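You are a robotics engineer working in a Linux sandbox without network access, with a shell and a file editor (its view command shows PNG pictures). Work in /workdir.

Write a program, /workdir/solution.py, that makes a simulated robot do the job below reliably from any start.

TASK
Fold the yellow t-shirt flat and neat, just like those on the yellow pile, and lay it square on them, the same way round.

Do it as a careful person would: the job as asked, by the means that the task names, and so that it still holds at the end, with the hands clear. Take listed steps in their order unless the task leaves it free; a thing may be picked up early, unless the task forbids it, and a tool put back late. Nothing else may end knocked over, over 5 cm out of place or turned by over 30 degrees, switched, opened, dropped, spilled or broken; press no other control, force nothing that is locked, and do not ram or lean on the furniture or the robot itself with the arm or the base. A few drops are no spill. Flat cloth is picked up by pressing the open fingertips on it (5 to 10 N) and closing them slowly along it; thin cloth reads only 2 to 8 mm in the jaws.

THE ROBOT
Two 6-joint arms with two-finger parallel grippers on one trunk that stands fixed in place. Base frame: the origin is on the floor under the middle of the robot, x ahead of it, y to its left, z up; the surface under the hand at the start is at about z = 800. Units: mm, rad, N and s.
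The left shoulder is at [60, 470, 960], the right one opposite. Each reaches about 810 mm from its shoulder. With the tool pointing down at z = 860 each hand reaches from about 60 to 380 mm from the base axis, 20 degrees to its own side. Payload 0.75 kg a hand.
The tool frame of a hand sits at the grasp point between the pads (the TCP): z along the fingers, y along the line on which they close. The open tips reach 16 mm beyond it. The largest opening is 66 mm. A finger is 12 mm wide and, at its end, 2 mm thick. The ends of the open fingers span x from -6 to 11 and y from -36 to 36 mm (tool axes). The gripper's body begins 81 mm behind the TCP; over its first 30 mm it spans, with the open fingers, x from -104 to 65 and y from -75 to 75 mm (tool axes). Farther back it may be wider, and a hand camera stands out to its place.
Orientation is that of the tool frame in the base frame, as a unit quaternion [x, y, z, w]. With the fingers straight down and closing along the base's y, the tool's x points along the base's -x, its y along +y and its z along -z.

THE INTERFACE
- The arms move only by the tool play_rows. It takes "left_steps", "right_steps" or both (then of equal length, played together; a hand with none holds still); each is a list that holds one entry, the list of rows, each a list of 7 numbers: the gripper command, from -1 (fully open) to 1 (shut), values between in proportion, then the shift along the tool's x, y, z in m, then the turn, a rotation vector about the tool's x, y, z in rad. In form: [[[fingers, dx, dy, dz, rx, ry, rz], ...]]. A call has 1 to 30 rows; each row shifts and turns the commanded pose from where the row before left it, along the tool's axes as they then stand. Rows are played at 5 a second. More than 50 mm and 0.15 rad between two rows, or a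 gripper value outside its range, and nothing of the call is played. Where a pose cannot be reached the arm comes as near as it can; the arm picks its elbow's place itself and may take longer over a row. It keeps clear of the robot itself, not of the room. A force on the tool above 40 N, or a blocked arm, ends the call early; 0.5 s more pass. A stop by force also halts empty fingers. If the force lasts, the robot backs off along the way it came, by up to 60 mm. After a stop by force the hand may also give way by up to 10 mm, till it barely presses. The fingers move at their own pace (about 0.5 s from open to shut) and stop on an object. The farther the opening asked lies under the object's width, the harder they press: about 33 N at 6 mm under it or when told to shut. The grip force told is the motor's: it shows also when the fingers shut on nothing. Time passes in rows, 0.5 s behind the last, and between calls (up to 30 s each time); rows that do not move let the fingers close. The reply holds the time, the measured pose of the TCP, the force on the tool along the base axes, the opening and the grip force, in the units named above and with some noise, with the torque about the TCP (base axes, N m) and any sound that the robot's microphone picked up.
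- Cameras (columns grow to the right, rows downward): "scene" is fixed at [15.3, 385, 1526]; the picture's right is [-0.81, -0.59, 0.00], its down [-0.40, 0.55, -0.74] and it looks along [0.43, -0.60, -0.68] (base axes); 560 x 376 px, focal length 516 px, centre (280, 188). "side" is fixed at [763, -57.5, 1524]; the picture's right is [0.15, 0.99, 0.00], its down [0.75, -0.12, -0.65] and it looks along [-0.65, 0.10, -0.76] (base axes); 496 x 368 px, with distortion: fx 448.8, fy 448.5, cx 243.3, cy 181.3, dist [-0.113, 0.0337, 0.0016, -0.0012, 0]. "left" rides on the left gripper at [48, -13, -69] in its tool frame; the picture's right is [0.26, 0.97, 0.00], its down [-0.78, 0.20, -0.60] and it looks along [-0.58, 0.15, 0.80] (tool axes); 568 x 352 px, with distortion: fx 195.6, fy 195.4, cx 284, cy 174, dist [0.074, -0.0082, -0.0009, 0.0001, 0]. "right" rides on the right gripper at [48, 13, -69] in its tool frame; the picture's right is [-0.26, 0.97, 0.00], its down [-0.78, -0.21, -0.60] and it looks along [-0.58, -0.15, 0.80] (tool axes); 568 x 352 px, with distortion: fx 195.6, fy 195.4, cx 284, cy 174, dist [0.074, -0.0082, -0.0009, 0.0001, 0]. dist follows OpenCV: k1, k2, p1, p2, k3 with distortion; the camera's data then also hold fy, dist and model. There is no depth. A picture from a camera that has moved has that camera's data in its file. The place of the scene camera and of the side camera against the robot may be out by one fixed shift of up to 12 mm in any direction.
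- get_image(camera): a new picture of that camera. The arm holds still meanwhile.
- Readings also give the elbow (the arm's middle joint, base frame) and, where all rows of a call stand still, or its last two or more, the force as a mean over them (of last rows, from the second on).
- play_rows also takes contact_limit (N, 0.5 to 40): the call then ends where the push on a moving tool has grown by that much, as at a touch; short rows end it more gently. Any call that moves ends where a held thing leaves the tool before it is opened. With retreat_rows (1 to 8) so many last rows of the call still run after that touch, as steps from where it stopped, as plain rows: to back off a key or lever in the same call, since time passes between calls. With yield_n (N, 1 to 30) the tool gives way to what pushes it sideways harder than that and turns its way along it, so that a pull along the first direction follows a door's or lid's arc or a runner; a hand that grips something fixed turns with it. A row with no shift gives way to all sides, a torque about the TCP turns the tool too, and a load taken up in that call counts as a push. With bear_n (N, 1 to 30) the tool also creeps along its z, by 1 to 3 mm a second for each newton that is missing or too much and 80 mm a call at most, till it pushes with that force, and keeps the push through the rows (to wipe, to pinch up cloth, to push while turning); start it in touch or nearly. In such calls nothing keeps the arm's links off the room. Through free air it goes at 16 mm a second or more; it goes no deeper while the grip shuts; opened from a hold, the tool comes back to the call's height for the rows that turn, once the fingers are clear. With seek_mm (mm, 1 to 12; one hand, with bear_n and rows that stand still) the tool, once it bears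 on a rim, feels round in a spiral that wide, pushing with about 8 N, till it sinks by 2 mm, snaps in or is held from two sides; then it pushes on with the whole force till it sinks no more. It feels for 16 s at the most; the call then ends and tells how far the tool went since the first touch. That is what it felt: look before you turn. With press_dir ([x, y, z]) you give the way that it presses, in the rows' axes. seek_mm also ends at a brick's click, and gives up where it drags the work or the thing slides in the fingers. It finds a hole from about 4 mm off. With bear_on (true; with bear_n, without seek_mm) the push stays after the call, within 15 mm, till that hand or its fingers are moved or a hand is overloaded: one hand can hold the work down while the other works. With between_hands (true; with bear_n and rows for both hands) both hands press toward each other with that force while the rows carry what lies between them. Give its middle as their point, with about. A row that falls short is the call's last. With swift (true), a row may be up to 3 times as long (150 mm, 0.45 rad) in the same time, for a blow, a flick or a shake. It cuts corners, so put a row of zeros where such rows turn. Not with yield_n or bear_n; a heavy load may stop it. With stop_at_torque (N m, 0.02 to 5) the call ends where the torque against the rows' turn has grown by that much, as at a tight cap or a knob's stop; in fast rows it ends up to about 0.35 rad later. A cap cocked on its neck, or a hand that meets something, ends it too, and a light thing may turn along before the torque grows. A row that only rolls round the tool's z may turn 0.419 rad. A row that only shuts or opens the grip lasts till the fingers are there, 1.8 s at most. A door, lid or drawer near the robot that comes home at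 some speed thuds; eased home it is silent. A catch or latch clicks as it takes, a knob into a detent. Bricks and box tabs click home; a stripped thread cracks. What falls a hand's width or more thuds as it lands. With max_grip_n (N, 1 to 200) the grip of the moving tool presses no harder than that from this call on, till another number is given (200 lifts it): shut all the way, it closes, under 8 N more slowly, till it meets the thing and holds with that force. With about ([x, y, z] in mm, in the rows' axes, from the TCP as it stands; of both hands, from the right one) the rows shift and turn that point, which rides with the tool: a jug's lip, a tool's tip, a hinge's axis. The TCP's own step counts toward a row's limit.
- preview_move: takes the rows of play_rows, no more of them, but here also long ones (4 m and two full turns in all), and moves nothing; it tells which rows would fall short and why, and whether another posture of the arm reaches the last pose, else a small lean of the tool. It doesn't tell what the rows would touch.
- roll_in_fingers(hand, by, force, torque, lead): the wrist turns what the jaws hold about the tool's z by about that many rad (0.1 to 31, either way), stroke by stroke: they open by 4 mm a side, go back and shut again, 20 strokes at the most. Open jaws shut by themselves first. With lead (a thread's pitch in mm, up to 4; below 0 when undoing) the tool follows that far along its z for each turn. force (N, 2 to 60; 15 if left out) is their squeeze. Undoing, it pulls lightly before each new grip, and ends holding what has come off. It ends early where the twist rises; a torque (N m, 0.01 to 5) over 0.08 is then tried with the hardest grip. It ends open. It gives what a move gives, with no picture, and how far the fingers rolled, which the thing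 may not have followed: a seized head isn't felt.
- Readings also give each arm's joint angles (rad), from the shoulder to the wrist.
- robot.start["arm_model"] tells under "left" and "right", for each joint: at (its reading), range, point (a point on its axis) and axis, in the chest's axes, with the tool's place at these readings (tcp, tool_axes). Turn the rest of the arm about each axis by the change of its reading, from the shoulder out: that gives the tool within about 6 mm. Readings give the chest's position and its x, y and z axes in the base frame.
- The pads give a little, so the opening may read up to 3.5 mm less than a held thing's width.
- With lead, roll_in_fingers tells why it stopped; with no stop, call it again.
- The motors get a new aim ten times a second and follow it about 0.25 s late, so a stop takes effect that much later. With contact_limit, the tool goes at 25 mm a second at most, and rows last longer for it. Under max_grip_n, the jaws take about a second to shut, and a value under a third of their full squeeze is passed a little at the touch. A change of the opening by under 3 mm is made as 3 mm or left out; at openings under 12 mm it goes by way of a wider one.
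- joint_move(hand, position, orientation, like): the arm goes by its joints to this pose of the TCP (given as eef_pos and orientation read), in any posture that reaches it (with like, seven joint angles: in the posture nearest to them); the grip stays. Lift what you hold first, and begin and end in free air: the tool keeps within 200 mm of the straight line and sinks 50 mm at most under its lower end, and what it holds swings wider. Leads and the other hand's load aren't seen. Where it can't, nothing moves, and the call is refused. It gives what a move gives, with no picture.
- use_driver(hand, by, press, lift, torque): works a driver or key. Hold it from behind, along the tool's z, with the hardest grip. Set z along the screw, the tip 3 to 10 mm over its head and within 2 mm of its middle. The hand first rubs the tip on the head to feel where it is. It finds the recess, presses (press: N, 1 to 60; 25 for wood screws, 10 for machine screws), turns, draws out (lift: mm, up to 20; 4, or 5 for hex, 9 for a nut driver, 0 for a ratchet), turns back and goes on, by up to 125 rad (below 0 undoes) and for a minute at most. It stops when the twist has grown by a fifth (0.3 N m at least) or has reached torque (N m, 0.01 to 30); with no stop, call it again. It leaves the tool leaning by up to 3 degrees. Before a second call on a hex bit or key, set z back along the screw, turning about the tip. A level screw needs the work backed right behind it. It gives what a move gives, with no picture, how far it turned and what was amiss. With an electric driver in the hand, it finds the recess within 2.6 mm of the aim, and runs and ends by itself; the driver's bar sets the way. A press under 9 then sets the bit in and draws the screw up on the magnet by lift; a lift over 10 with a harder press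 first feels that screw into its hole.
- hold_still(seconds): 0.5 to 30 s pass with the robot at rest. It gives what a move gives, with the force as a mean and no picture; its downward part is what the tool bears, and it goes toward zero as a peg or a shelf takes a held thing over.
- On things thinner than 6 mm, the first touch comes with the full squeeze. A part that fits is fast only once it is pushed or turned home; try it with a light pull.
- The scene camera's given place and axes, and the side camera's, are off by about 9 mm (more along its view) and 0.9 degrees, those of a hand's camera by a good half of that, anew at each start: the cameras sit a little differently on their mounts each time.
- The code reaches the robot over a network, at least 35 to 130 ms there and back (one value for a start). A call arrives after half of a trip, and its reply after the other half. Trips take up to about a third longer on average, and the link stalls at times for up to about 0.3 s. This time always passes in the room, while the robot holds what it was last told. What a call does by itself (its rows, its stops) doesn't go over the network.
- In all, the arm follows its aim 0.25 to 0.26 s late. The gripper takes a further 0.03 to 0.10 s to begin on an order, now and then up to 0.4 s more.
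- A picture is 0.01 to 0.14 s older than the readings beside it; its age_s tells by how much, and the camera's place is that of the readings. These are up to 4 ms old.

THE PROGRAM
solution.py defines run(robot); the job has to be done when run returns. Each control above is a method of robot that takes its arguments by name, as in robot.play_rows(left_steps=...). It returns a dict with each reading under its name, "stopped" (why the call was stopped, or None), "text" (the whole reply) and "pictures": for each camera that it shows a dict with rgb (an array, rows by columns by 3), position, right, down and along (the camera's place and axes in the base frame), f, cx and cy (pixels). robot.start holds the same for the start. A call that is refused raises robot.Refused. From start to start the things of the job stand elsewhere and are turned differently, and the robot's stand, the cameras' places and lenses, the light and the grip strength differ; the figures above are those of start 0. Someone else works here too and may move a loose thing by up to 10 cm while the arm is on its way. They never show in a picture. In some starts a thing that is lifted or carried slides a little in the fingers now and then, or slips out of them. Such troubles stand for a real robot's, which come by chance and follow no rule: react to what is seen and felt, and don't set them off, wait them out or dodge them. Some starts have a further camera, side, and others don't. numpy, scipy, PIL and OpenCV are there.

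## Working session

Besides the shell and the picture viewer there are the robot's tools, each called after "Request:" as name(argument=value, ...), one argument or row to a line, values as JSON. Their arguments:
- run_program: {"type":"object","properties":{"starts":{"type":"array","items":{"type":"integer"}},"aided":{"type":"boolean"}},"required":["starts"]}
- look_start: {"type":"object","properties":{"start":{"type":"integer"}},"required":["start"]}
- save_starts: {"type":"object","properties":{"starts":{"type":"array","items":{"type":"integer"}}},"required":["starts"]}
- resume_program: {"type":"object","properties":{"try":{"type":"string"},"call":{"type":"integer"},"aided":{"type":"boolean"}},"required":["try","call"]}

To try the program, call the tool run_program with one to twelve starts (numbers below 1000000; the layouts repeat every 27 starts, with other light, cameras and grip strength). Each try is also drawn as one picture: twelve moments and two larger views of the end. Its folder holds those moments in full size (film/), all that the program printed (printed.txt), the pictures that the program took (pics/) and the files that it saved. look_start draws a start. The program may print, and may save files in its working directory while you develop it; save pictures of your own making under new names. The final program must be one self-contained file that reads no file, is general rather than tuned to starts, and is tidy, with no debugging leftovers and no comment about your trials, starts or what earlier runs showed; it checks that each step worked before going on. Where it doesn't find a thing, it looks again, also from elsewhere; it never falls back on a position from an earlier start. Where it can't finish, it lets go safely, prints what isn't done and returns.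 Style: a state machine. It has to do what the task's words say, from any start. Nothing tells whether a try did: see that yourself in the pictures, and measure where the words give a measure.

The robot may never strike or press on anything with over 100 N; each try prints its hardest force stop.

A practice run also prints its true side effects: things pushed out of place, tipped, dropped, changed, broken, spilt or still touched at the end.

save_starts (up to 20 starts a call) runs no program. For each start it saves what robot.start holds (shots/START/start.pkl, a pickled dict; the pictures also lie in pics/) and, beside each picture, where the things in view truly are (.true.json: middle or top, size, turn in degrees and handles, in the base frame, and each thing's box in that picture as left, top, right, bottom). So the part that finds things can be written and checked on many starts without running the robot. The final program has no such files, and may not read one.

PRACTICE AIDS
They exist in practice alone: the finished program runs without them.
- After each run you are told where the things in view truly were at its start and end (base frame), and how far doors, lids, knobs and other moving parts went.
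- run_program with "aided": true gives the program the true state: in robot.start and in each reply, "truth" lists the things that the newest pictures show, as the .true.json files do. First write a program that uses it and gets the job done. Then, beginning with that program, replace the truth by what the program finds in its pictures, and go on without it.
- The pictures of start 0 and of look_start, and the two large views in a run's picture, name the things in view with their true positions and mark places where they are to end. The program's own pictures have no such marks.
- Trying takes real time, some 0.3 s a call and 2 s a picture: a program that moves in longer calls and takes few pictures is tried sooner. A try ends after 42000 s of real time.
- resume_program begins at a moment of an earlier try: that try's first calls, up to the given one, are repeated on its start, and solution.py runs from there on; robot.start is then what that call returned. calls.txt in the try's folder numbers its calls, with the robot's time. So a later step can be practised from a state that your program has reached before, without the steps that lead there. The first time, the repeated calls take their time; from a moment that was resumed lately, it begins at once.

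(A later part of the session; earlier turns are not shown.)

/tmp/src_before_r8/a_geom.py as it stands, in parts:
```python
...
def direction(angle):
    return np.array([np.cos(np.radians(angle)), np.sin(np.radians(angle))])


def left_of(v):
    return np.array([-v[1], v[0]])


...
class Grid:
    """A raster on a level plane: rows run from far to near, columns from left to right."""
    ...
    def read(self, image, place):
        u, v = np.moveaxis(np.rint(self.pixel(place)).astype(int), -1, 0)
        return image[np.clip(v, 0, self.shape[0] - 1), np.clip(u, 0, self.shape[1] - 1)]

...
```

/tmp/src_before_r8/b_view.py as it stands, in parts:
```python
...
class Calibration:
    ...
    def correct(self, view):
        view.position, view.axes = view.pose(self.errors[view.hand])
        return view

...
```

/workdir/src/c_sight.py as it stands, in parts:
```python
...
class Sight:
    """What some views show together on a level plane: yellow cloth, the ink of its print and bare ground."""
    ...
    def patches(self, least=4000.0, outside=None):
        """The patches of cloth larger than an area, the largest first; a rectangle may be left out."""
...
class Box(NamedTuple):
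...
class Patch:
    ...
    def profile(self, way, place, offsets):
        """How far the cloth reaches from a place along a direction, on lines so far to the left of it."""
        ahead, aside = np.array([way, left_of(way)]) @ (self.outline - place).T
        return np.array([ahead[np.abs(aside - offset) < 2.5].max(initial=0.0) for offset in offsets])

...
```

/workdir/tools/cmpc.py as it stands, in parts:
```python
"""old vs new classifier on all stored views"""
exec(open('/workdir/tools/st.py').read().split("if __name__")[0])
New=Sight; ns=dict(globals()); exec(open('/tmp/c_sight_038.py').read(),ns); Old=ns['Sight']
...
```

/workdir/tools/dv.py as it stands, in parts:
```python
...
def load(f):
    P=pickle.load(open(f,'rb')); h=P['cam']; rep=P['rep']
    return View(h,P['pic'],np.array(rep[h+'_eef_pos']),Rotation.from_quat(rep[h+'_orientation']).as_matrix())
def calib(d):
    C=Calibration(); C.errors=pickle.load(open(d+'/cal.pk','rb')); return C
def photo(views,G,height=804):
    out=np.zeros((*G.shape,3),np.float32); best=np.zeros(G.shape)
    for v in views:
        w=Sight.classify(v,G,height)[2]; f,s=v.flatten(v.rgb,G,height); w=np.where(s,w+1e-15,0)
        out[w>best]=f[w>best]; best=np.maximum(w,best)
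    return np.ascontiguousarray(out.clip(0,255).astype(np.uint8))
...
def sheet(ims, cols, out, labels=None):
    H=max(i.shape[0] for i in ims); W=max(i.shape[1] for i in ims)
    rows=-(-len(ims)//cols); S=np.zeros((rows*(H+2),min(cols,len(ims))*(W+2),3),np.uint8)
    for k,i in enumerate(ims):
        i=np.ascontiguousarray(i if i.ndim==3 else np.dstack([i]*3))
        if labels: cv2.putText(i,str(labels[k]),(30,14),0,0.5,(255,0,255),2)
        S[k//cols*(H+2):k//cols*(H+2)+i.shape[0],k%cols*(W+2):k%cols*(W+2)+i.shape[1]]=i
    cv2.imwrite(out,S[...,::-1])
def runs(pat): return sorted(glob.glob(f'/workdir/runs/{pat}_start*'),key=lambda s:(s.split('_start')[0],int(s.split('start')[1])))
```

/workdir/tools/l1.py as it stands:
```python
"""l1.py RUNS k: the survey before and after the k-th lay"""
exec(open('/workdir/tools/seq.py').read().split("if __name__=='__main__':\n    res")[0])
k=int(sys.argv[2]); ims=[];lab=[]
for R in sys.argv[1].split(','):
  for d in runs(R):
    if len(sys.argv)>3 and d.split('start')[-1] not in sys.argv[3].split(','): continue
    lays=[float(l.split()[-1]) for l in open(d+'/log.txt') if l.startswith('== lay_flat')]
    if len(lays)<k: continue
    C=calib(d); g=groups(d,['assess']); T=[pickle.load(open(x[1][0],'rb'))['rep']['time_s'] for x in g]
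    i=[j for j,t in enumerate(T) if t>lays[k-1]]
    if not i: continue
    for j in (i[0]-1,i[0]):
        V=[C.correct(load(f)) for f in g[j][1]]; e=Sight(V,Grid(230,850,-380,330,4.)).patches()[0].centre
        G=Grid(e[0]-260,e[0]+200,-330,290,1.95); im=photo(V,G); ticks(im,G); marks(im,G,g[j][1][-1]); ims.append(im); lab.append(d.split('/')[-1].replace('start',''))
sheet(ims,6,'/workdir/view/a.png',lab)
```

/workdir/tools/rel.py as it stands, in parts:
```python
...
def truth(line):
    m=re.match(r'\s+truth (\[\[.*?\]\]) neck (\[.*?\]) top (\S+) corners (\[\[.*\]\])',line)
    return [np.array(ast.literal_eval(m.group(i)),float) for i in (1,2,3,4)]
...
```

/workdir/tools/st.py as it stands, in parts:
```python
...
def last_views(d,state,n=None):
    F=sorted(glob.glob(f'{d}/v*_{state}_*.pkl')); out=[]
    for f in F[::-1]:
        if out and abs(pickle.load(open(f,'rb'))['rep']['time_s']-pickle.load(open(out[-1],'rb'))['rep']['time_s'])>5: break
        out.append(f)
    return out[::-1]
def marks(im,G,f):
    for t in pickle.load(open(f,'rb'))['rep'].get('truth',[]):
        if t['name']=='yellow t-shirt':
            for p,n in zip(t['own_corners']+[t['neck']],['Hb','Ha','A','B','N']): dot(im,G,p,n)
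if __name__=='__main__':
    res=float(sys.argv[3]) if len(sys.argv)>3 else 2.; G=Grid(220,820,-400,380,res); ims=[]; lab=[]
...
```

View /workdir/view/a.png

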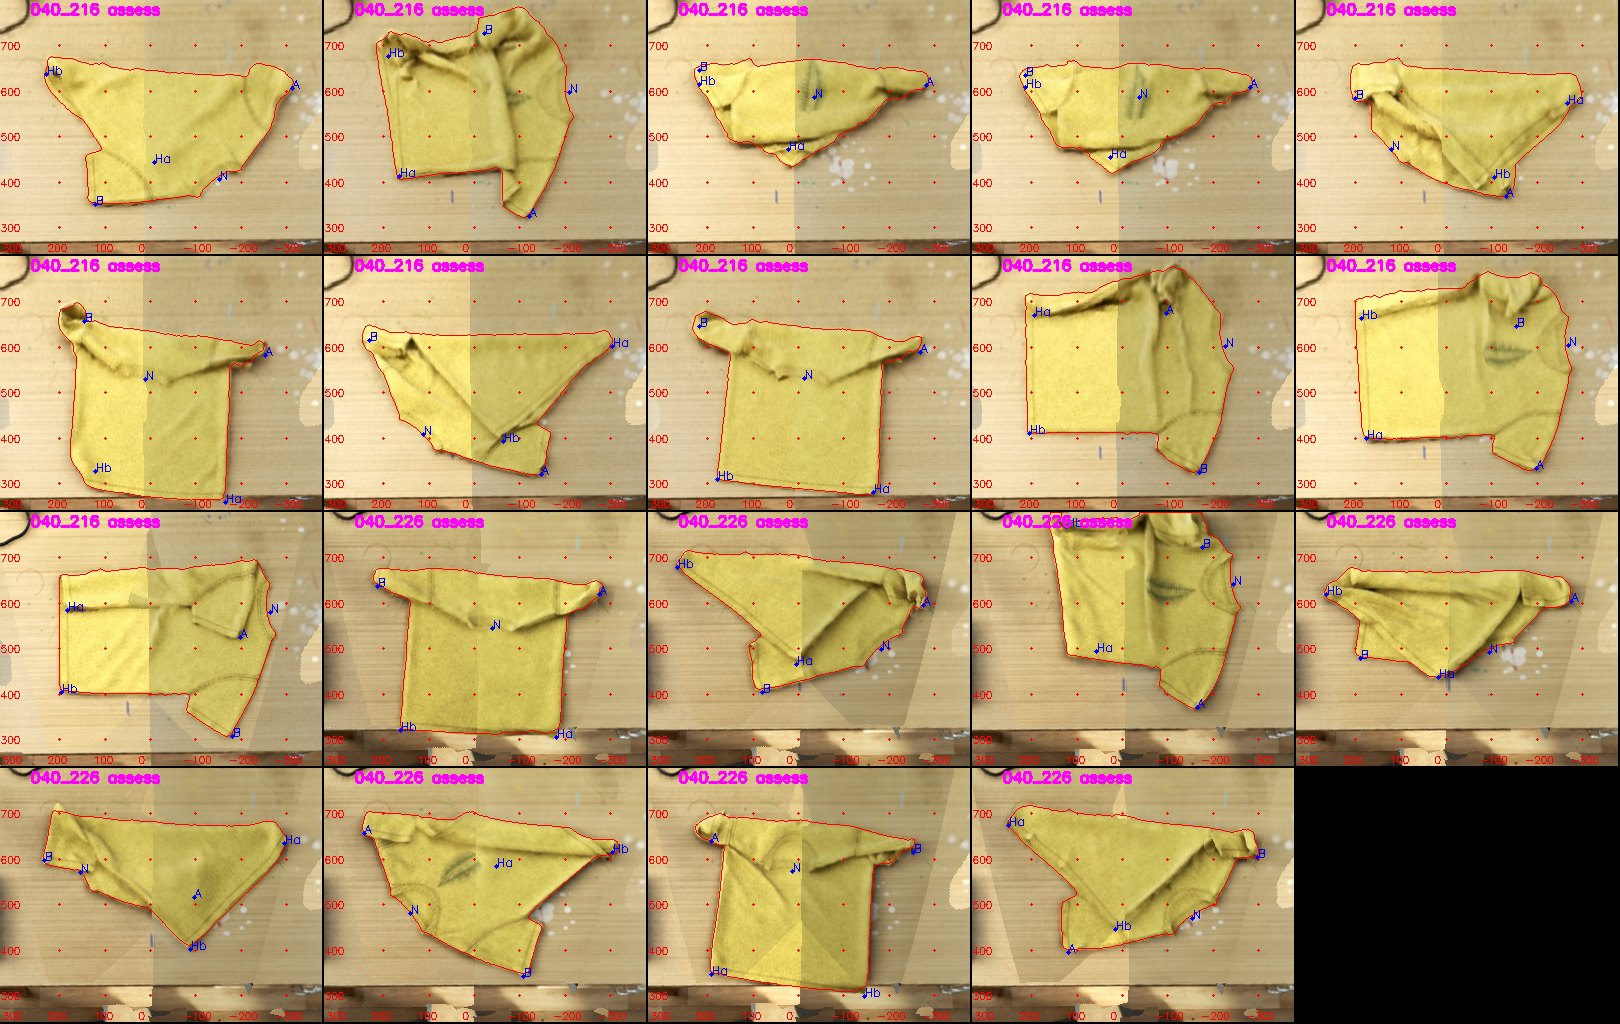

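```bash
cd /workdir; export OMP_NUM_THREADS=1; cat > tools/l2.py <<'E'
"""l2.py RUNS: grips in the lays that start from a kite"""
import re,sys,glob,ast,numpy as np
np.set_printoptions(precision=0,suppress=True,linewidth=220)
for R in sys.argv[1].split(','):
  for d in sorted(glob.glob(f'/workdir/runs/{R}*')):
    B=open(d+'/log.txt').read().split('\n== '); prev=None; last=None
    for i,b in enumerate(B):
        st=b.split()[0]
        if st=='lay_flat' and last=='spread' and i+2<len(B):
            T=lambda b:np.array(ast.literal_eval(re.search(r'truth (\[\[.*?\]\])',b).group(1)),float)
            H={h:[(np.array(ast.literal_eval(a),float),np.array(e.split(),float),np.array(f.split(),float),float(o)) for a,e,f,o in re.findall(r'\n\s+'+h+r' (\[.*?\]) err=\[(.*?)\] F=\[(.*?)\] open=(\S+)',b)] for h in 'lr'}
            c0,c1=T(b),T(B[i+2]); k=next(j for j,x in enumerate(H['l']) if x[3]<12)
            l,r=H['l'],H['r']; h=0 if c0[0][1]>c0[1][1] else 1
            print(d[-3:],'Lspot-H',(l[k][0][:2]+l[k][1][:2]-c0[h][:2]),'Hz',c0[h][2],'yaw',l[k][0][3:],'open L',[x[3] for x in l[k:k+5]],'R',[x[3] for x in r[k:k+5]][::2],
                  'pull',[round((b[2][1]-a[2][1])/2) for a,b in zip(l[k+1:k+5],r[k+1:k+5])],'H-rel',c1[h][:2]-l[-2][0][:2],'len',round(np.linalg.norm((c1[1-h]-c1[2 if h==0 else 3])[:2])))
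        if st not in('assess',): last=st
E
python3 tools/l2.py 036,037,038,040; python3 tools/l1.py 036,038,040 1 110,133,177,216,226,241,184,179,217,223,229,238
```

```text
110 Lspot-H [ 10. -18.] Hz 808.0 yaw [-147.   15.   10.] open L [4.3, 4.0, 4.0, 4.2, 4.0] R [3.1, 2.5, 2.5] pull [-2, 2, -2, -3] H-rel [  0. -28.] len 269
110 Lspot-H [  6. -10.] Hz 805.0 yaw [-141.   19.   15.] open L [4.2, 4.0, 4.0, 4.0, 4.0] R [3.6, 3.0, 3.0] pull [-2, 1, -2, -3] H-rel [79.  5.] len 307
112 Lspot-H [  8. -30.] Hz 804.0 yaw [-149.   26.   16.] open L [3.6, 2.8, 2.8, 2.8, 2.8] R [4.1, 3.3, 3.3] pull [-3, 1, -3, -3] H-rel [-2.  4.] len 370
114 Lspot-H [ 10. -14.] Hz 802.0 yaw [-143.   14.   11.] open L [3.5, 3.4, 3.4, 3.4, 3.4] R [3.4, 3.2, 3.2] pull [-2, 1, -3, -2] H-rel [-5. 12.] len 372
119 Lspot-H [ 21. -24.] Hz 812.0 yaw [-145.   25.   17.] open L [4.7, 4.3, 4.3, 4.3, 4.3] R [3.5, 3.1, 3.1] pull [-2, 1, -3, -2] H-rel [4. 0.] len 384
122 Lspot-H [ 15. -34.] Hz 802.0 yaw [-149.   26.   16.] open L [2.1, 2.1, 2.1, 2.1, 2.1] R [3.6, 3.6, 3.6] pull [-3, 1, -2, -2] H-rel [-5. 14.] len 373
122 Lspot-H [-258. -172.] Hz 808.0 yaw [-58.   0.   0.] open L [3.6, 3.3, 3.3, 3.3, 3.3] R [3.6, 3.3, 3.3] pull [-2, 1, -2, -2] H-rel [-275.   38.] len 363
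133 Lspot-H [ 11. -26.] Hz 814.0 yaw [-146.   30.   20.] open L [3.7, 3.3, 3.3, 3.3, 3.3] R [3.7, 3.3, 3.3] pull [-3, 1, -2, -3] H-rel [75. -7.] len 295
161 Lspot-H [ -4. -14.] Hz 802.0 yaw [-142.    9.    7.] open L [3.5, 3.4, 3.4, 3.4, 3.4] R [3.2, 2.8, 2.8] pull [-3, 1, -3, -2] H-rel [-4. 14.] len 368
165 Lspot-H [ -1. -19.] Hz 803.0 yaw [-164.   40.   11.] open L [3.6, 3.6, 3.6, 3.6, 3.6] R [3.1, 2.9, 2.9] pull [1, 1, -3, -2] H-rel [  5. -10.] len 393
172 Lspot-H [  6. -20.] Hz 802.0 yaw [-158.   39.   16.] open L [2.9, 2.9, 2.9, 2.9, 2.9] R [3.6, 3.4, 3.4] pull [0, 1, -2, 0] H-rel [ 7. -9.] len 373
177 Lspot-H [ 13. -15.] Hz 812.0 yaw [-148.   20.   13.] open L [3.9, 3.1, 3.1, 3.1, 3.1] R [3.9, 3.5, 3.5] pull [-3, 1, -1, -3] H-rel [50.  8.] len 322
177 Lspot-H [ 7. -5.] Hz 802.0 yaw [-135.    8.    8.] open L [3.9, 3.5, 3.5, 3.5, 3.5] R [3.1, 2.7, 2.7] pull [-2, 2, -2, -3] H-rel [-14. -47.] len 379
178 Lspot-H [  4. -21.] Hz 805.0 yaw [-144.   19.   14.] open L [3.6, 3.6, 3.6, 3.6, 3.6] R [4.0, 3.6, 3.6] pull [-2, 1, -3, -1] H-rel [ 1. 17.] len 381
179 Lspot-H [ -6. -21.] Hz 804.0 yaw [-146.   20.   13.] open L [4.0, 3.8, 3.8, 3.8, 3.8] R [3.1, 2.9, 2.9] pull [-2, 0, -4, -1] H-rel [3. 2.] len 387
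184 Lspot-H [  2. -26.] Hz 805.0 yaw [-146.   20.   13.] open L [3.2, 2.9, 2.9, 2.9, 2.9] R [2.9, 2.9, 2.9] pull [-3, 1, -3, -1] H-rel [-2.  9.] len 380
185 Lspot-H [ -5. -16.] Hz 805.0 yaw [-148.   15.   10.] open L [2.9, 2.5, 2.5, 2.5, 2.5] R [3.6, 3.2, 3.2] pull [-2, 1, -3, 0] H-rel [8. 2.] len 375
216 Lspot-H [-13. -14.] Hz 802.0 yaw [-144.   14.   11.] open L [3.2, 3.0, 3.0, 3.0, 3.0] R [2.2, 2.2, 2.2] pull [1, 6, -1, -1] H-rel [ 9. 15.] len 300
216 Lspot-H [   4. -345.] Hz 802.0 yaw [-35.  29. -21.] open L [3.5, 3.5, 3.5, 3.5, 3.5] R [2.5, 1.8, 1.8] pull [-2, 1, -3, -3] H-rel [-258.   31.] len 291
217 Lspot-H [  8. -15.] Hz 812.0 yaw [-138.    9.    8.] open L [3.1, 3.1, 3.1, 3.1, 3.1] R [2.6, 2.6, 2.6] pull [-3, 0, -2, -2] H-rel [-7. -3.] len 379
219 Lspot-H [  8. -23.] Hz 806.0 yaw [ 6. 42.  4.] open L [3.2, 2.9, 2.9, 2.9, 2.9] R [3.2, 2.9, 2.9] pull [0, 1, -2, -1] H-rel [-23. -23.] len 385
220 Lspot-H [ -3. -26.] Hz 807.0 yaw [-139.    9.    8.] open L [4.1, 3.8, 3.8, 3.8, 3.8] R [4.1, 3.6, 3.6] pull [-2, 1, -2, -3] H-rel [-7. 20.] len 378
223 Lspot-H [  4. -26.] Hz 810.0 yaw [-145.   20.   14.] open L [3.0, 3.0, 3.0, 3.0, 3.0] R [2.5, 2.3, 2.3] pull [-3, 2, -1, -2] H-rel [-8. 23.] len 381
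226 Lspot-H [  6. -18.] Hz 807.0 yaw [-151.   32.   17.] open L [3.6, 3.4, 3.4, 3.4, 3.4] R [2.9, 2.8, 2.6] pull [-1, 1, -2, -1] H-rel [ 49. -50.] len 255
229 Lspot-H [ -9. -24.] Hz 806.0 yaw [-141.   19.   15.] open L [3.6, 3.6, 3.6, 3.6, 3.6] R [3.6, 3.2, 3.2] pull [-2, 1, -3, -1] H-rel [-6. 21.] len 379
234 Lspot-H [  6. -24.] Hz 803.0 yaw [-151.   32.   17.] open L [2.3, 2.0, 2.0, 2.0, 2.0] R [3.1, 3.1, 3.1] pull [-2, 1, -3, -1] H-rel [ -4. -15.] len 388
238 Lspot-H [ -3. -24.] Hz 823.0 yaw [-135.    4.    4.] open L [4.0, 3.2, 3.2, 3.2, 3.2] R [3.6, 3.2, 3.2] pull [-3, 1, -3, -2] H-rel [-36.  13.] len 389
241 Lspot-H [ 18. -23.] Hz 818.0 yaw [-131.   12.   14.] open L [4.3, 4.0, 4.0, 4.0, 4.0] R [4.3, 3.6, 3.6] pull [-2, 2, -3, 0] H-rel [20. 16.] len 329
241 Lspot-H [  1. -30.] Hz 804.0 yaw [-142.   24.   18.] open L [4.3, 4.0, 4.0, 4.0, 4.0] R [3.6, 3.2, 3.2] pull [-2, 2, -2, -1] H-rel [-38. -50.] len 388
```

View /workdir/view/a.png

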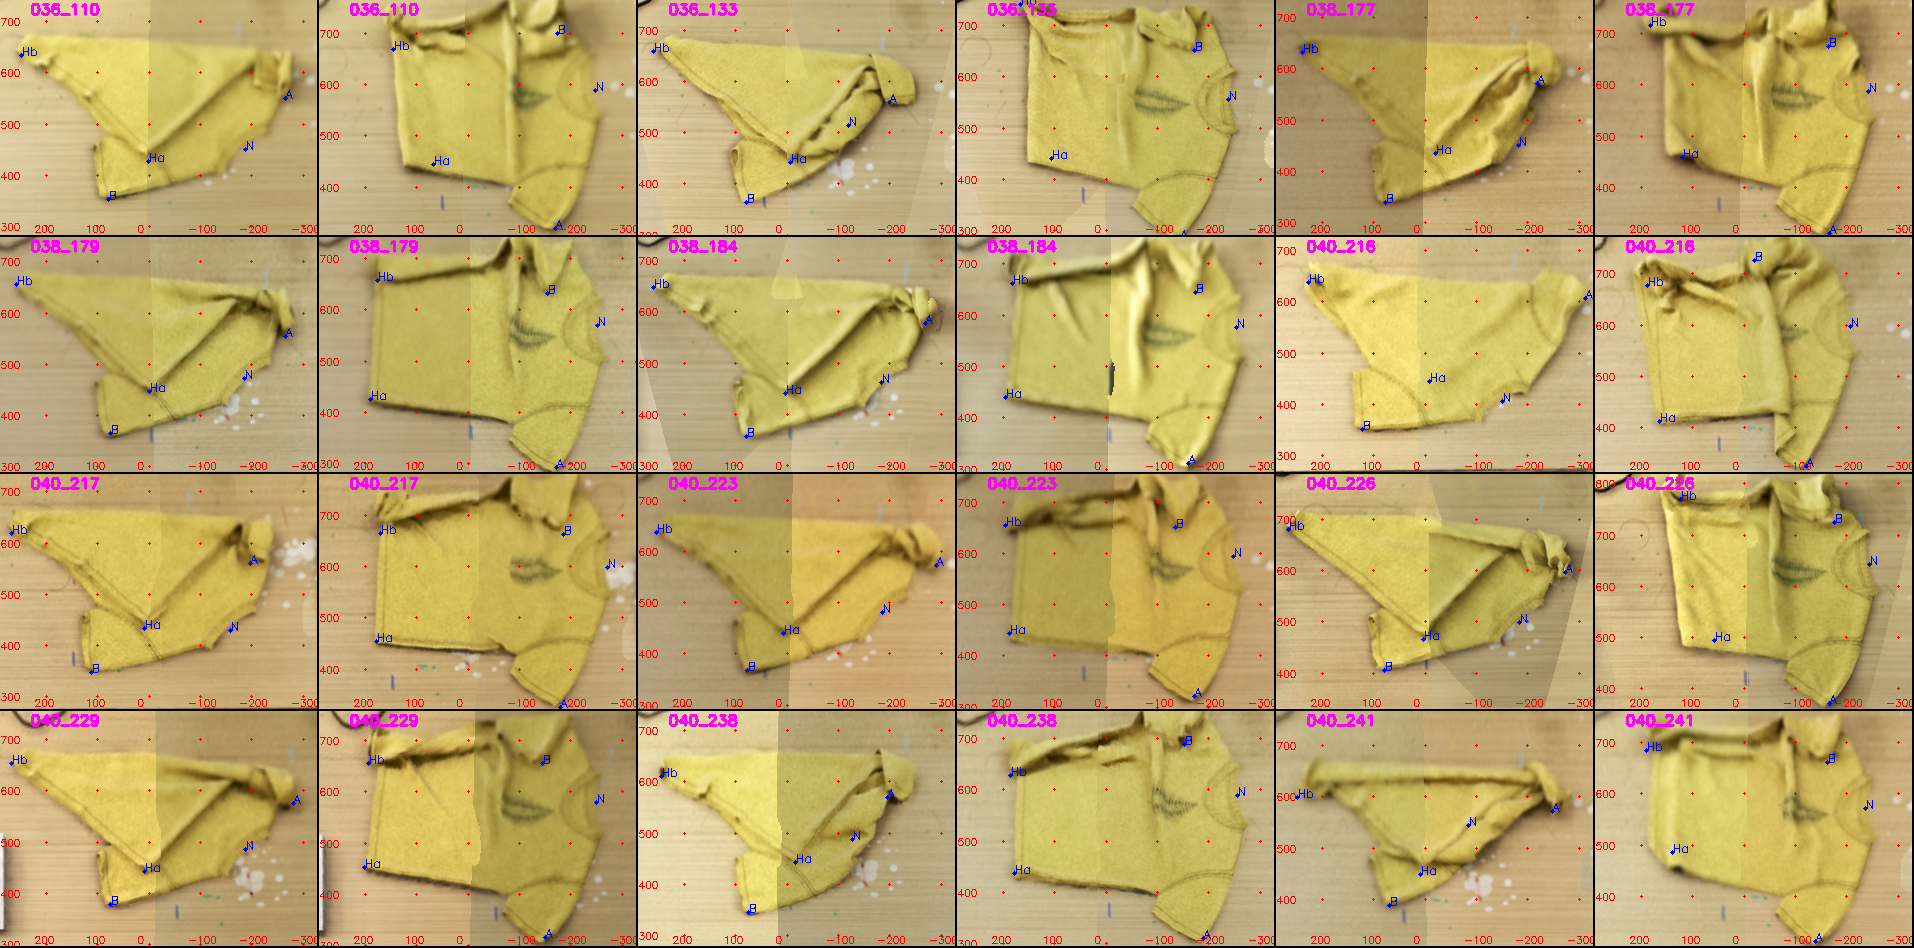

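```bash
cd /workdir; export OMP_NUM_THREADS=1; python3 tools/seq.py 040 219 assess,check_strip,check_pack 1.8 "(320,800,-380,330)"; sed -n '/== fold_near/,/== assess/p' runs/040_start219/log.txt | cut -c1-170 | head -90
```

```text
== fold_near call 83 t 125.7
   truth [[463, 198, 813], [660, 189, 815], [603, -200, 812], [375, -179, 806]] neck [651.0, -259.0, 802.0] top 831.0 corners [[463, 198, 813], [375, -179, 806], [753, -2
   board truth [562.0, -667.0, 804.0] -6.0 top [564.0, -660.0, 840.0] -95.0 seen (array([ 564., -662.]), -6)
  #84 rows=4 t=128.7 dt=3.0 wall=2776
      l [463, 170, 845, -90, 0, 0] err=[ 0.8 -3.6  7. ] F=[ 1.4 -0.1  1.3] open=49.9
      r [379, -165, 845, 104, 0, 0] err=[0.9 1.1 3.3] F=[0.6 1.1 0.7] open=49.9   
  #85 rows=3 t=129.9 dt=1.2 wall=2789
      l [460, 172, 792, -90, 0, 0] err=[ 1.8 -4.1  7.9] F=[ 1.2 -0.2  5.2] open=49.6
      r [377, -167, 792, 104, 0, 0] err=[ 4.8  5.3 10.5] F=[-1.2 -1.9 16.6] open=49.3   
  #86 rows=7 t=132.0 dt=2.1 wall=2858
      l [469, 173, 790, -90, 0, 0] err=[-1.  -5.2  9.8] F=[-5.3  4.1  7.8] open=3.5
      r [387, -164, 796, 104, 0, 0] err=[1.1 4.3 7.8] F=[-3.9 -4.5 12.1] open=2.9   
  #87 rows=7 t=134.0 dt=2.0 wall=2922
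      l [356, 103, 825, -92, 0, 0] err=[ 1.3 -1.9  3.8] F=[ 2.9 -3.1 -0.9] open=3.5
      r [256, -227, 845, 102, 0, 0] err=[ 3.2  2.3 -1. ] F=[ 1.3  3.  -1.4] open=2.9   
  #88 rows=11 t=137.0 dt=3.0 wall=3018
      l [427, 103, 827, -88, -29, -1] err=[ 1.5 -2.8  5. ] F=[-6.   4.7  0.4] open=3.5
      r [525, -227, 827, 78, -23, 4] err=[1.2 3.5 1.1] F=[-5.7 -1.7  0.6] open=2.9   
  #89 rows=5 t=139.1 dt=2.1 wall=3058
      l [457, 103, 915, -88, -20, -10] err=[ 0.6 -0.2  4.3] F=[ 7.4 -5.3  0.6] open=30.4
      r [555, -227, 915, 78, -10, 10] err=[-0.3  1.1  1.5] F=[7.7 2.9 0.4] open=29.9   
== check_strip call 89 t 139.1
   truth [[452, 133, 827], [516, 132, 816], [468, -255, 810], [532, -229, 822]] neck [514.0, -318.0, 802.0] top 831.0 corners [[394, 139, 811], [400, -313, 803], [616, -3
   board truth [562.0, -667.0, 804.0] -6.0 top [564.0, -660.0, 840.0] -95.0 seen (array([ 564., -662.]), -6)
  #90 rows=8 t=141.4 dt=2.3 wall=3065
      l [358, 135, 1165, 0, 5, -5] err=[0.4 1.6 3.2] F=[-0.2 -0.2 -1.6] open=66.1
      r [358, -135, 1165, 0, 5, 5] err=[0.6 3.2 2.8] F=[-2.2 -4.1 -4.6] open=65.8   
  #93 rows=8 t=144.0 dt=2.6 wall=3073
      l [478, 200, 1115, -90, 6, -4] err=[0.8 1.3 5.2] F=[-5.1  2.4 -3.7] open=66.1
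      r [478, -200, 1115, 90, 6, 4] err=[1.5 1.6 1.9] F=[-4.9 -3.3 -3.5] open=65.8   
   square [500.  -90.3] [  3.2 470.9 226.9  89. ]
== fold_half call 95 t 144.0
   truth [[452, 133, 827], [516, 132, 816], [468, -255, 810], [532, -229, 822]] neck [514.0, -318.0, 802.0] top 831.0 corners [[394, 139, 811], [400, -313, 803], [616, -3
   board truth [562.0, -667.0, 804.0] -6.0 top [564.0, -660.0, 840.0] -95.0 seen (array([ 564., -662.]), -6)
  #96 rows=7 t=146.7 dt=2.7 wall=3082
      l [566, 148, 847, 3, 0, -6] err=[ 0.1 -1.   4.7] F=[-1.6  0.9  0.9] open=45.5
      r [415, 145, 852, 33, 35, 23] err=[-0.4  1.3 -1. ] F=[-0.7 -0.5  0.8] open=45.2   
  #97 rows=3 t=148.1 dt=1.4 wall=3108
      l [564, 150, 794, 3, 0, -6] err=[ 3.1 -3.4  6.7] F=[ 2.2 -0.7  6.2] open=45.5
      r [413, 142, 799, 33, 35, 23] err=[ 2.5  6.1 12.1] F=[-1.7 -2.1  6.4] open=45.2   
  #98 rows=10 t=150.7 dt=2.6 wall=3219
      l [565, 134, 792, 3, 1, -12] err=[ 5.2 -1.6  8.5] F=[ 4.3 -0.2 12.7] open=3.8
      r [422, 128, 799, 33, 35, 23] err=[-0.1 10.2 11.6] F=[ 2.5  8.2 10.1] open=3.5   
  #99 rows=9 t=153.1 dt=2.4 wall=3323
      l [567, 206, 1115, 0, 17, -20] err=[0.6 1.6 4.8] F=[ 0.9 -1.1 -1.7] open=3.5
      r [419, 206, 1115, 0, 54, 58] err=[ 1.2  2.  -0.3] F=[-0.3 -4.8 -0.9] open=3.5   
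  #100 rows=10 t=155.8 dt=2.7 wall=3446
      l [567, 88, 926, 0, 9, -18] err=[ 0.8 -2.   4.9] F=[-4.2  3.1 -0.5] open=3.5
      r [419, 76, 935, 0, 35, 23] err=[0.4 1.7 0.3] F=[ 3.4  5.6 -1.2] open=3.5   
   collar -34.46230756129364 expected -46.46230756129364 side 120.00000000000006 ahead 11.000000000000057
  #103 rows=6 t=157.9 dt=2.1 wall=3559
      l [578, 22, 852, 0, 14, -24] err=[ 0.8 -0.9  5. ] F=[-6.   5.4 -1.1] open=3.5
      r [430, 18, 852, 0, 35, 23] err=[ 0.9  1.1 -0.5] F=[ 2.8  4.2 -1.8] open=3.5   
  #104 rows=5 t=159.6 dt=1.7 wall=3640
      l [578, -8, 940, 0, 22, -31] err=[ 0.9 -0.6  6.5] F=[ 4.5 -3.  -0.4] open=29.6
      r [430, -12, 940, 0, 35, 23] err=[-0.1  2.2  0. ] F=[-0.6  0.4 -2.2] open=29.6   
== check_pack call 104 t 159.6
   truth [[455, -9, 806], [523, -17, 804], [466, 45, 808], [534, 61, 814]] neck [503.0, -25.0, 802.0] top 850.0 corners [[402, -33, 818], [607, -19, 807], [590, 191, 827]
   board truth [562.0, -667.0, 804.0] -6.0 top [564.0, -660.0, 840.0] -95.0 seen (array([ 564., -662.]), -6)
  #105 rows=6 t=161.5 dt=1.9 wall=3656
      l [358, 135, 1165, 0, 5, -5] err=[0.5 2.1 3.8] F=[ 0.6 -0.6 -1.3] open=66.1
      r [358, -135, 1165, 0, 5, 5] err=[0.9 3.4 3.1] F=[-4.6 -3.6 -4. ] open=66.1   
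  #108 rows=8 t=164.1 dt=2.6 wall=3668
      l [478, 200, 1115, -90, 6, -4] err=[0.2 0.  4.5] F=[-0.6  0.5  0.5] open=66.1
      r [478, -200, 1115, 90, 6, 4] err=[3.1 3.2 2. ] F=[-4.4 -3.2 -2.1] open=66.1   
   square [491.  85.] [  0.  230.  238.   88.3]
== assess call 110 t 164.1
```

View /workdir/view/a.png

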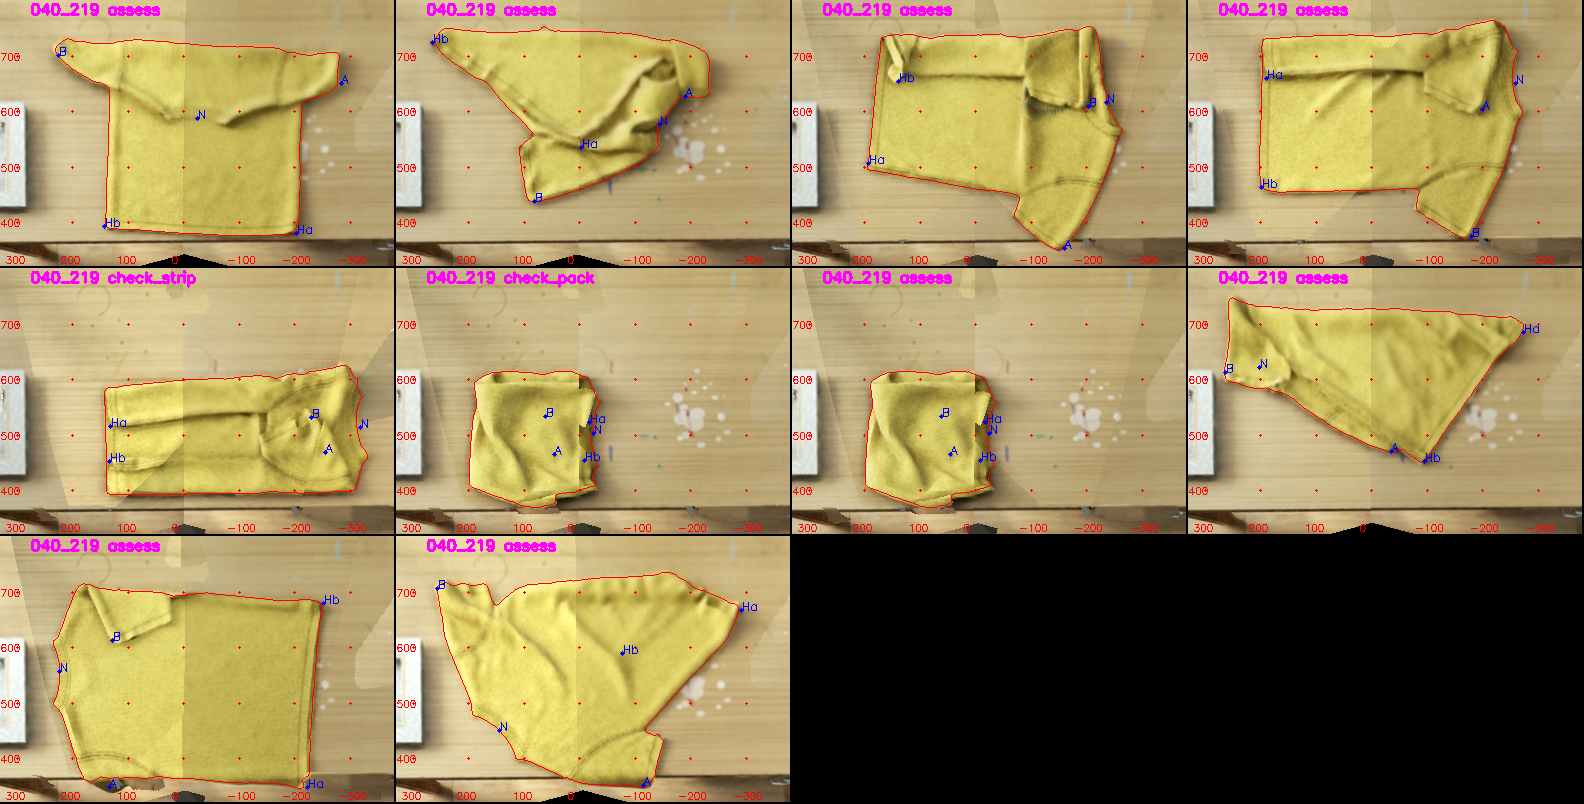

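```bash
cd /workdir; export OMP_NUM_THREADS=1; cat > tools/bl.py <<'E'
"""bl.py RUNS: flap widths against the stack's profile (left and right edge along the pile, true pile frame)"""
exec(open('/workdir/tools/st.py').read().split("if __name__")[0])
import re,ast
np.set_printoptions(precision=0)
def truth(b):
    m=re.search(r'truth (\[\[.*?\]\]) neck (\[.*?\]) top (\S+) corners (\[\[.*\]\])',b); return [np.array(ast.literal_eval(m.group(i)),float) for i in (1,2,3,4)]
for R in sys.argv[1].split(','):
  for d in runs(R):
    F=last_views(d,'inspect')
    if not F: continue
    B=open(d+'/log.txt').read().split('\n== '); k=max(i for i,b in enumerate(B) if b.startswith('stack')); kh=max(i for i,b in enumerate(B[:k]) if b.startswith('fold_half'))
    sm=[l for b in B[:k] for l in b.split('\n') if l.startswith('   smooth')][-1]; sm=np.array(sm.split('[')[1].rstrip(']').split(),float)
    s,p=truth(B[kh]),truth(B[k]); hs=s[0][:2][np.argsort(s[0][:2,0])]; hp=p[0][:2][np.argsort(p[0][:2,0])]
    cs=s[3][s[3][:,1]>0]; cp=p[3][p[3][:,1]<100]
    C=calib(d); V=[C.correct(load(f)) for f in F]
    T=[t for f in F for t in pickle.load(open(f,'rb'))['rep'].get('truth',[]) if 'folded' in t['name'] and t['centre'][2]>830][-1]
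    P=Box(np.array(T['centre'][:2]),direction(T['yaw']+90),244,215)
    pa=Sight(V,Grid(150,700,-450,100,2.),858).patches()[0]; ac=left_of(P.along); xs=np.arange(-90.,91,30)
    print(d[-3:],'depths',sm[5:7],'inset',round(sm[3]),'strip flaps near/far',round(hs[0,0]-cs[:,0].min()),round(cs[:,0].max()-hs[1,0]),'w',round(np.ptp(cs[:,0])),'Hz',hs[:,2]-800,
      'pack',round(hp[0,0]-cp[:,0].min()),round(cp[:,0].max()-hp[1,0]),'left',pa.profile(ac,P.centre,-xs),'right',pa.profile(-ac,P.centre,xs),flush=True)
E
python3 tools/bl.py 036,037,038,040
```

```text
112 depths [278. 292.] inset 108 strip flaps near/far 71 45 w 188 Hz [17. 10.] pack 51 60 left [118. 116. 116. 116. 114. 110. 106.] right [102. 108. 110. 112. 112. 118. 116.]
114 depths [270. 292.] inset 114 strip flaps near/far 59 65 w 202 Hz [15. 15.] pack 35 76 left [112. 114. 119. 127. 129. 125. 121.] right [107. 103. 103. 105. 105. 108. 103.]
119 depths [275. 282.] inset 90 strip flaps near/far 74 66 w 178 Hz [26. 15.] pack 46 72 left [112. 114. 123. 125. 119. 109.  95.] right [103. 107. 107. 111. 111. 110. 109.]
133 depths [282. 299.] inset 120 strip flaps near/far 82 61 w 186 Hz [18. 14.] pack 41 80 left [101. 108. 113. 113. 112. 104.  87.] right [117. 116. 118. 117. 117. 114.  95.]
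161 depths [287. 302.] inset 116 strip flaps near/far 74 57 w 190 Hz [16.  8.] pack 30 64 left [108. 117. 121. 118. 110. 101.  90.] right [118. 117. 122. 120. 121. 125. 110.]
165 depths [266. 290.] inset 120 strip flaps near/far 57 72 w 181 Hz [21. 11.] pack 53 81 left [118. 127. 132. 135. 128. 119. 107.] right [103. 100. 102. 101.  98. 101.  94.]
172 depths [264. 281.] inset 92 strip flaps near/far 60 75 w 188 Hz [17. 10.] pack 55 83 left [123. 123. 126. 128. 125. 121. 118.] right [ 89.  95.  99.  98. 102.  99.  95.]
178 depths [275. 296.] inset 116 strip flaps near/far 61 69 w 197 Hz [13. 16.] pack 32 72 left [118. 129. 128. 119. 118. 119. 116.] right [108. 103. 104. 107. 106. 109.  94.]
179 depths [270. 294.] inset 114 strip flaps near/far 70 65 w 184 Hz [18. 17.] pack 32 79 left [112. 118. 121. 122. 124. 119. 117.] right [101. 101. 100. 102. 101. 102. 104.]
184 depths [263. 282.] inset 98 strip flaps near/far 50 76 w 197 Hz [17. 14.] pack 30 67 left [109. 112. 118. 121. 123. 120. 115.] right [105. 102. 105. 107. 106. 104.  89.]
185 depths [271. 290.] inset 104 strip flaps near/far 56 68 w 195 Hz [16. 16.] pack 21 79 left [125. 125. 126. 128. 129. 137. 126.] right [ 94.  95.  99. 102. 102. 105.  89.]
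216 depths [256. 285.] inset 108 strip flaps near/far 31 76 w 188 Hz [25.  8.] pack 22 87 left [109. 136. 136. 133. 127. 122. 113.] right [109. 110. 111. 111. 114. 116.  99.]
217 depths [271. 283.] inset 96 strip flaps near/far 70 70 w 190 Hz [13. 16.] pack 32 68 left [107. 110. 109. 120. 121. 120. 117.] right [105. 108. 105. 106. 107. 106. 105.]
220 depths [272. 287.] inset 104 strip flaps near/far 57 68 w 194 Hz [14. 17.] pack 44 75 left [104. 111. 111. 110. 106. 103.  98.] right [114. 115. 118. 118. 117. 127. 112.]
223 depths [274. 283.] inset 92 strip flaps near/far 58 69 w 205 Hz [17. 12.] pack 40 62 left [105. 110. 117. 122. 123. 126. 119.] right [107. 110. 107. 108. 107. 108.  97.]
229 depths [267. 281.] inset 98 strip flaps near/far 41 68 w 199 Hz [12. 17.] pack 69 61 left [113. 127. 130. 124. 119. 119.  92.] right [104. 103. 103. 104. 104. 109.  93.]
234 depths [277. 295.] inset 110 strip flaps near/far 36 63 w 187 Hz [28. 15.] pack 36 76 left [106. 106. 109. 113. 115. 116. 116.] right [114. 116. 118. 119. 123. 124. 118.]
238 depths [274. 291.] inset 108 strip flaps near/far 45 65 w 183 Hz [15. 17.] pack 49 67 left [ 99. 102. 107. 109. 110. 108. 107.] right [109. 106. 108. 109. 107. 112. 101.]
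241 depths [260. 288.] inset 116 strip flaps near/far 53 73 w 190 Hz [12.  6.] pack 31 74 left [110. 112. 121. 125. 119. 115. 111.] right [105. 105. 109. 111. 111. 112. 101.]
```

```bash
cd /workdir; export OMP_NUM_THREADS=1; cat > /tmp/x.py <<'E'
exec(open('/workdir/tools/st.py').read().split("if __name__")[0])
ims=[];lab=[]
for n in ('040_start216','040_start219','040_start234','036_start119','040_start229','040_start238','040_start217','040_start220'):
    d='/workdir/runs/'+n; C=calib(d); F=last_views(d,'check_strip')
    T=[t for f in F for t in pickle.load(open(f,'rb'))['rep'].get('truth',[]) if t['name']=='yellow t-shirt'][-1]
    H=min(T['own_corners'][:2]); G=Grid(H[0]-90,H[0]+110,H[1]-190,H[1]+50,0.55)
    for f in (F[0],F[2]):
        im=photo([C.correct(load(f))],G,812); marks(im,G,F[-1]); ims.append(im); lab.append(n[-3:])
sheet(ims,4,'/workdir/view/a.png',lab)
E
python3 /tmp/x.py
```

```text
(no output)
```

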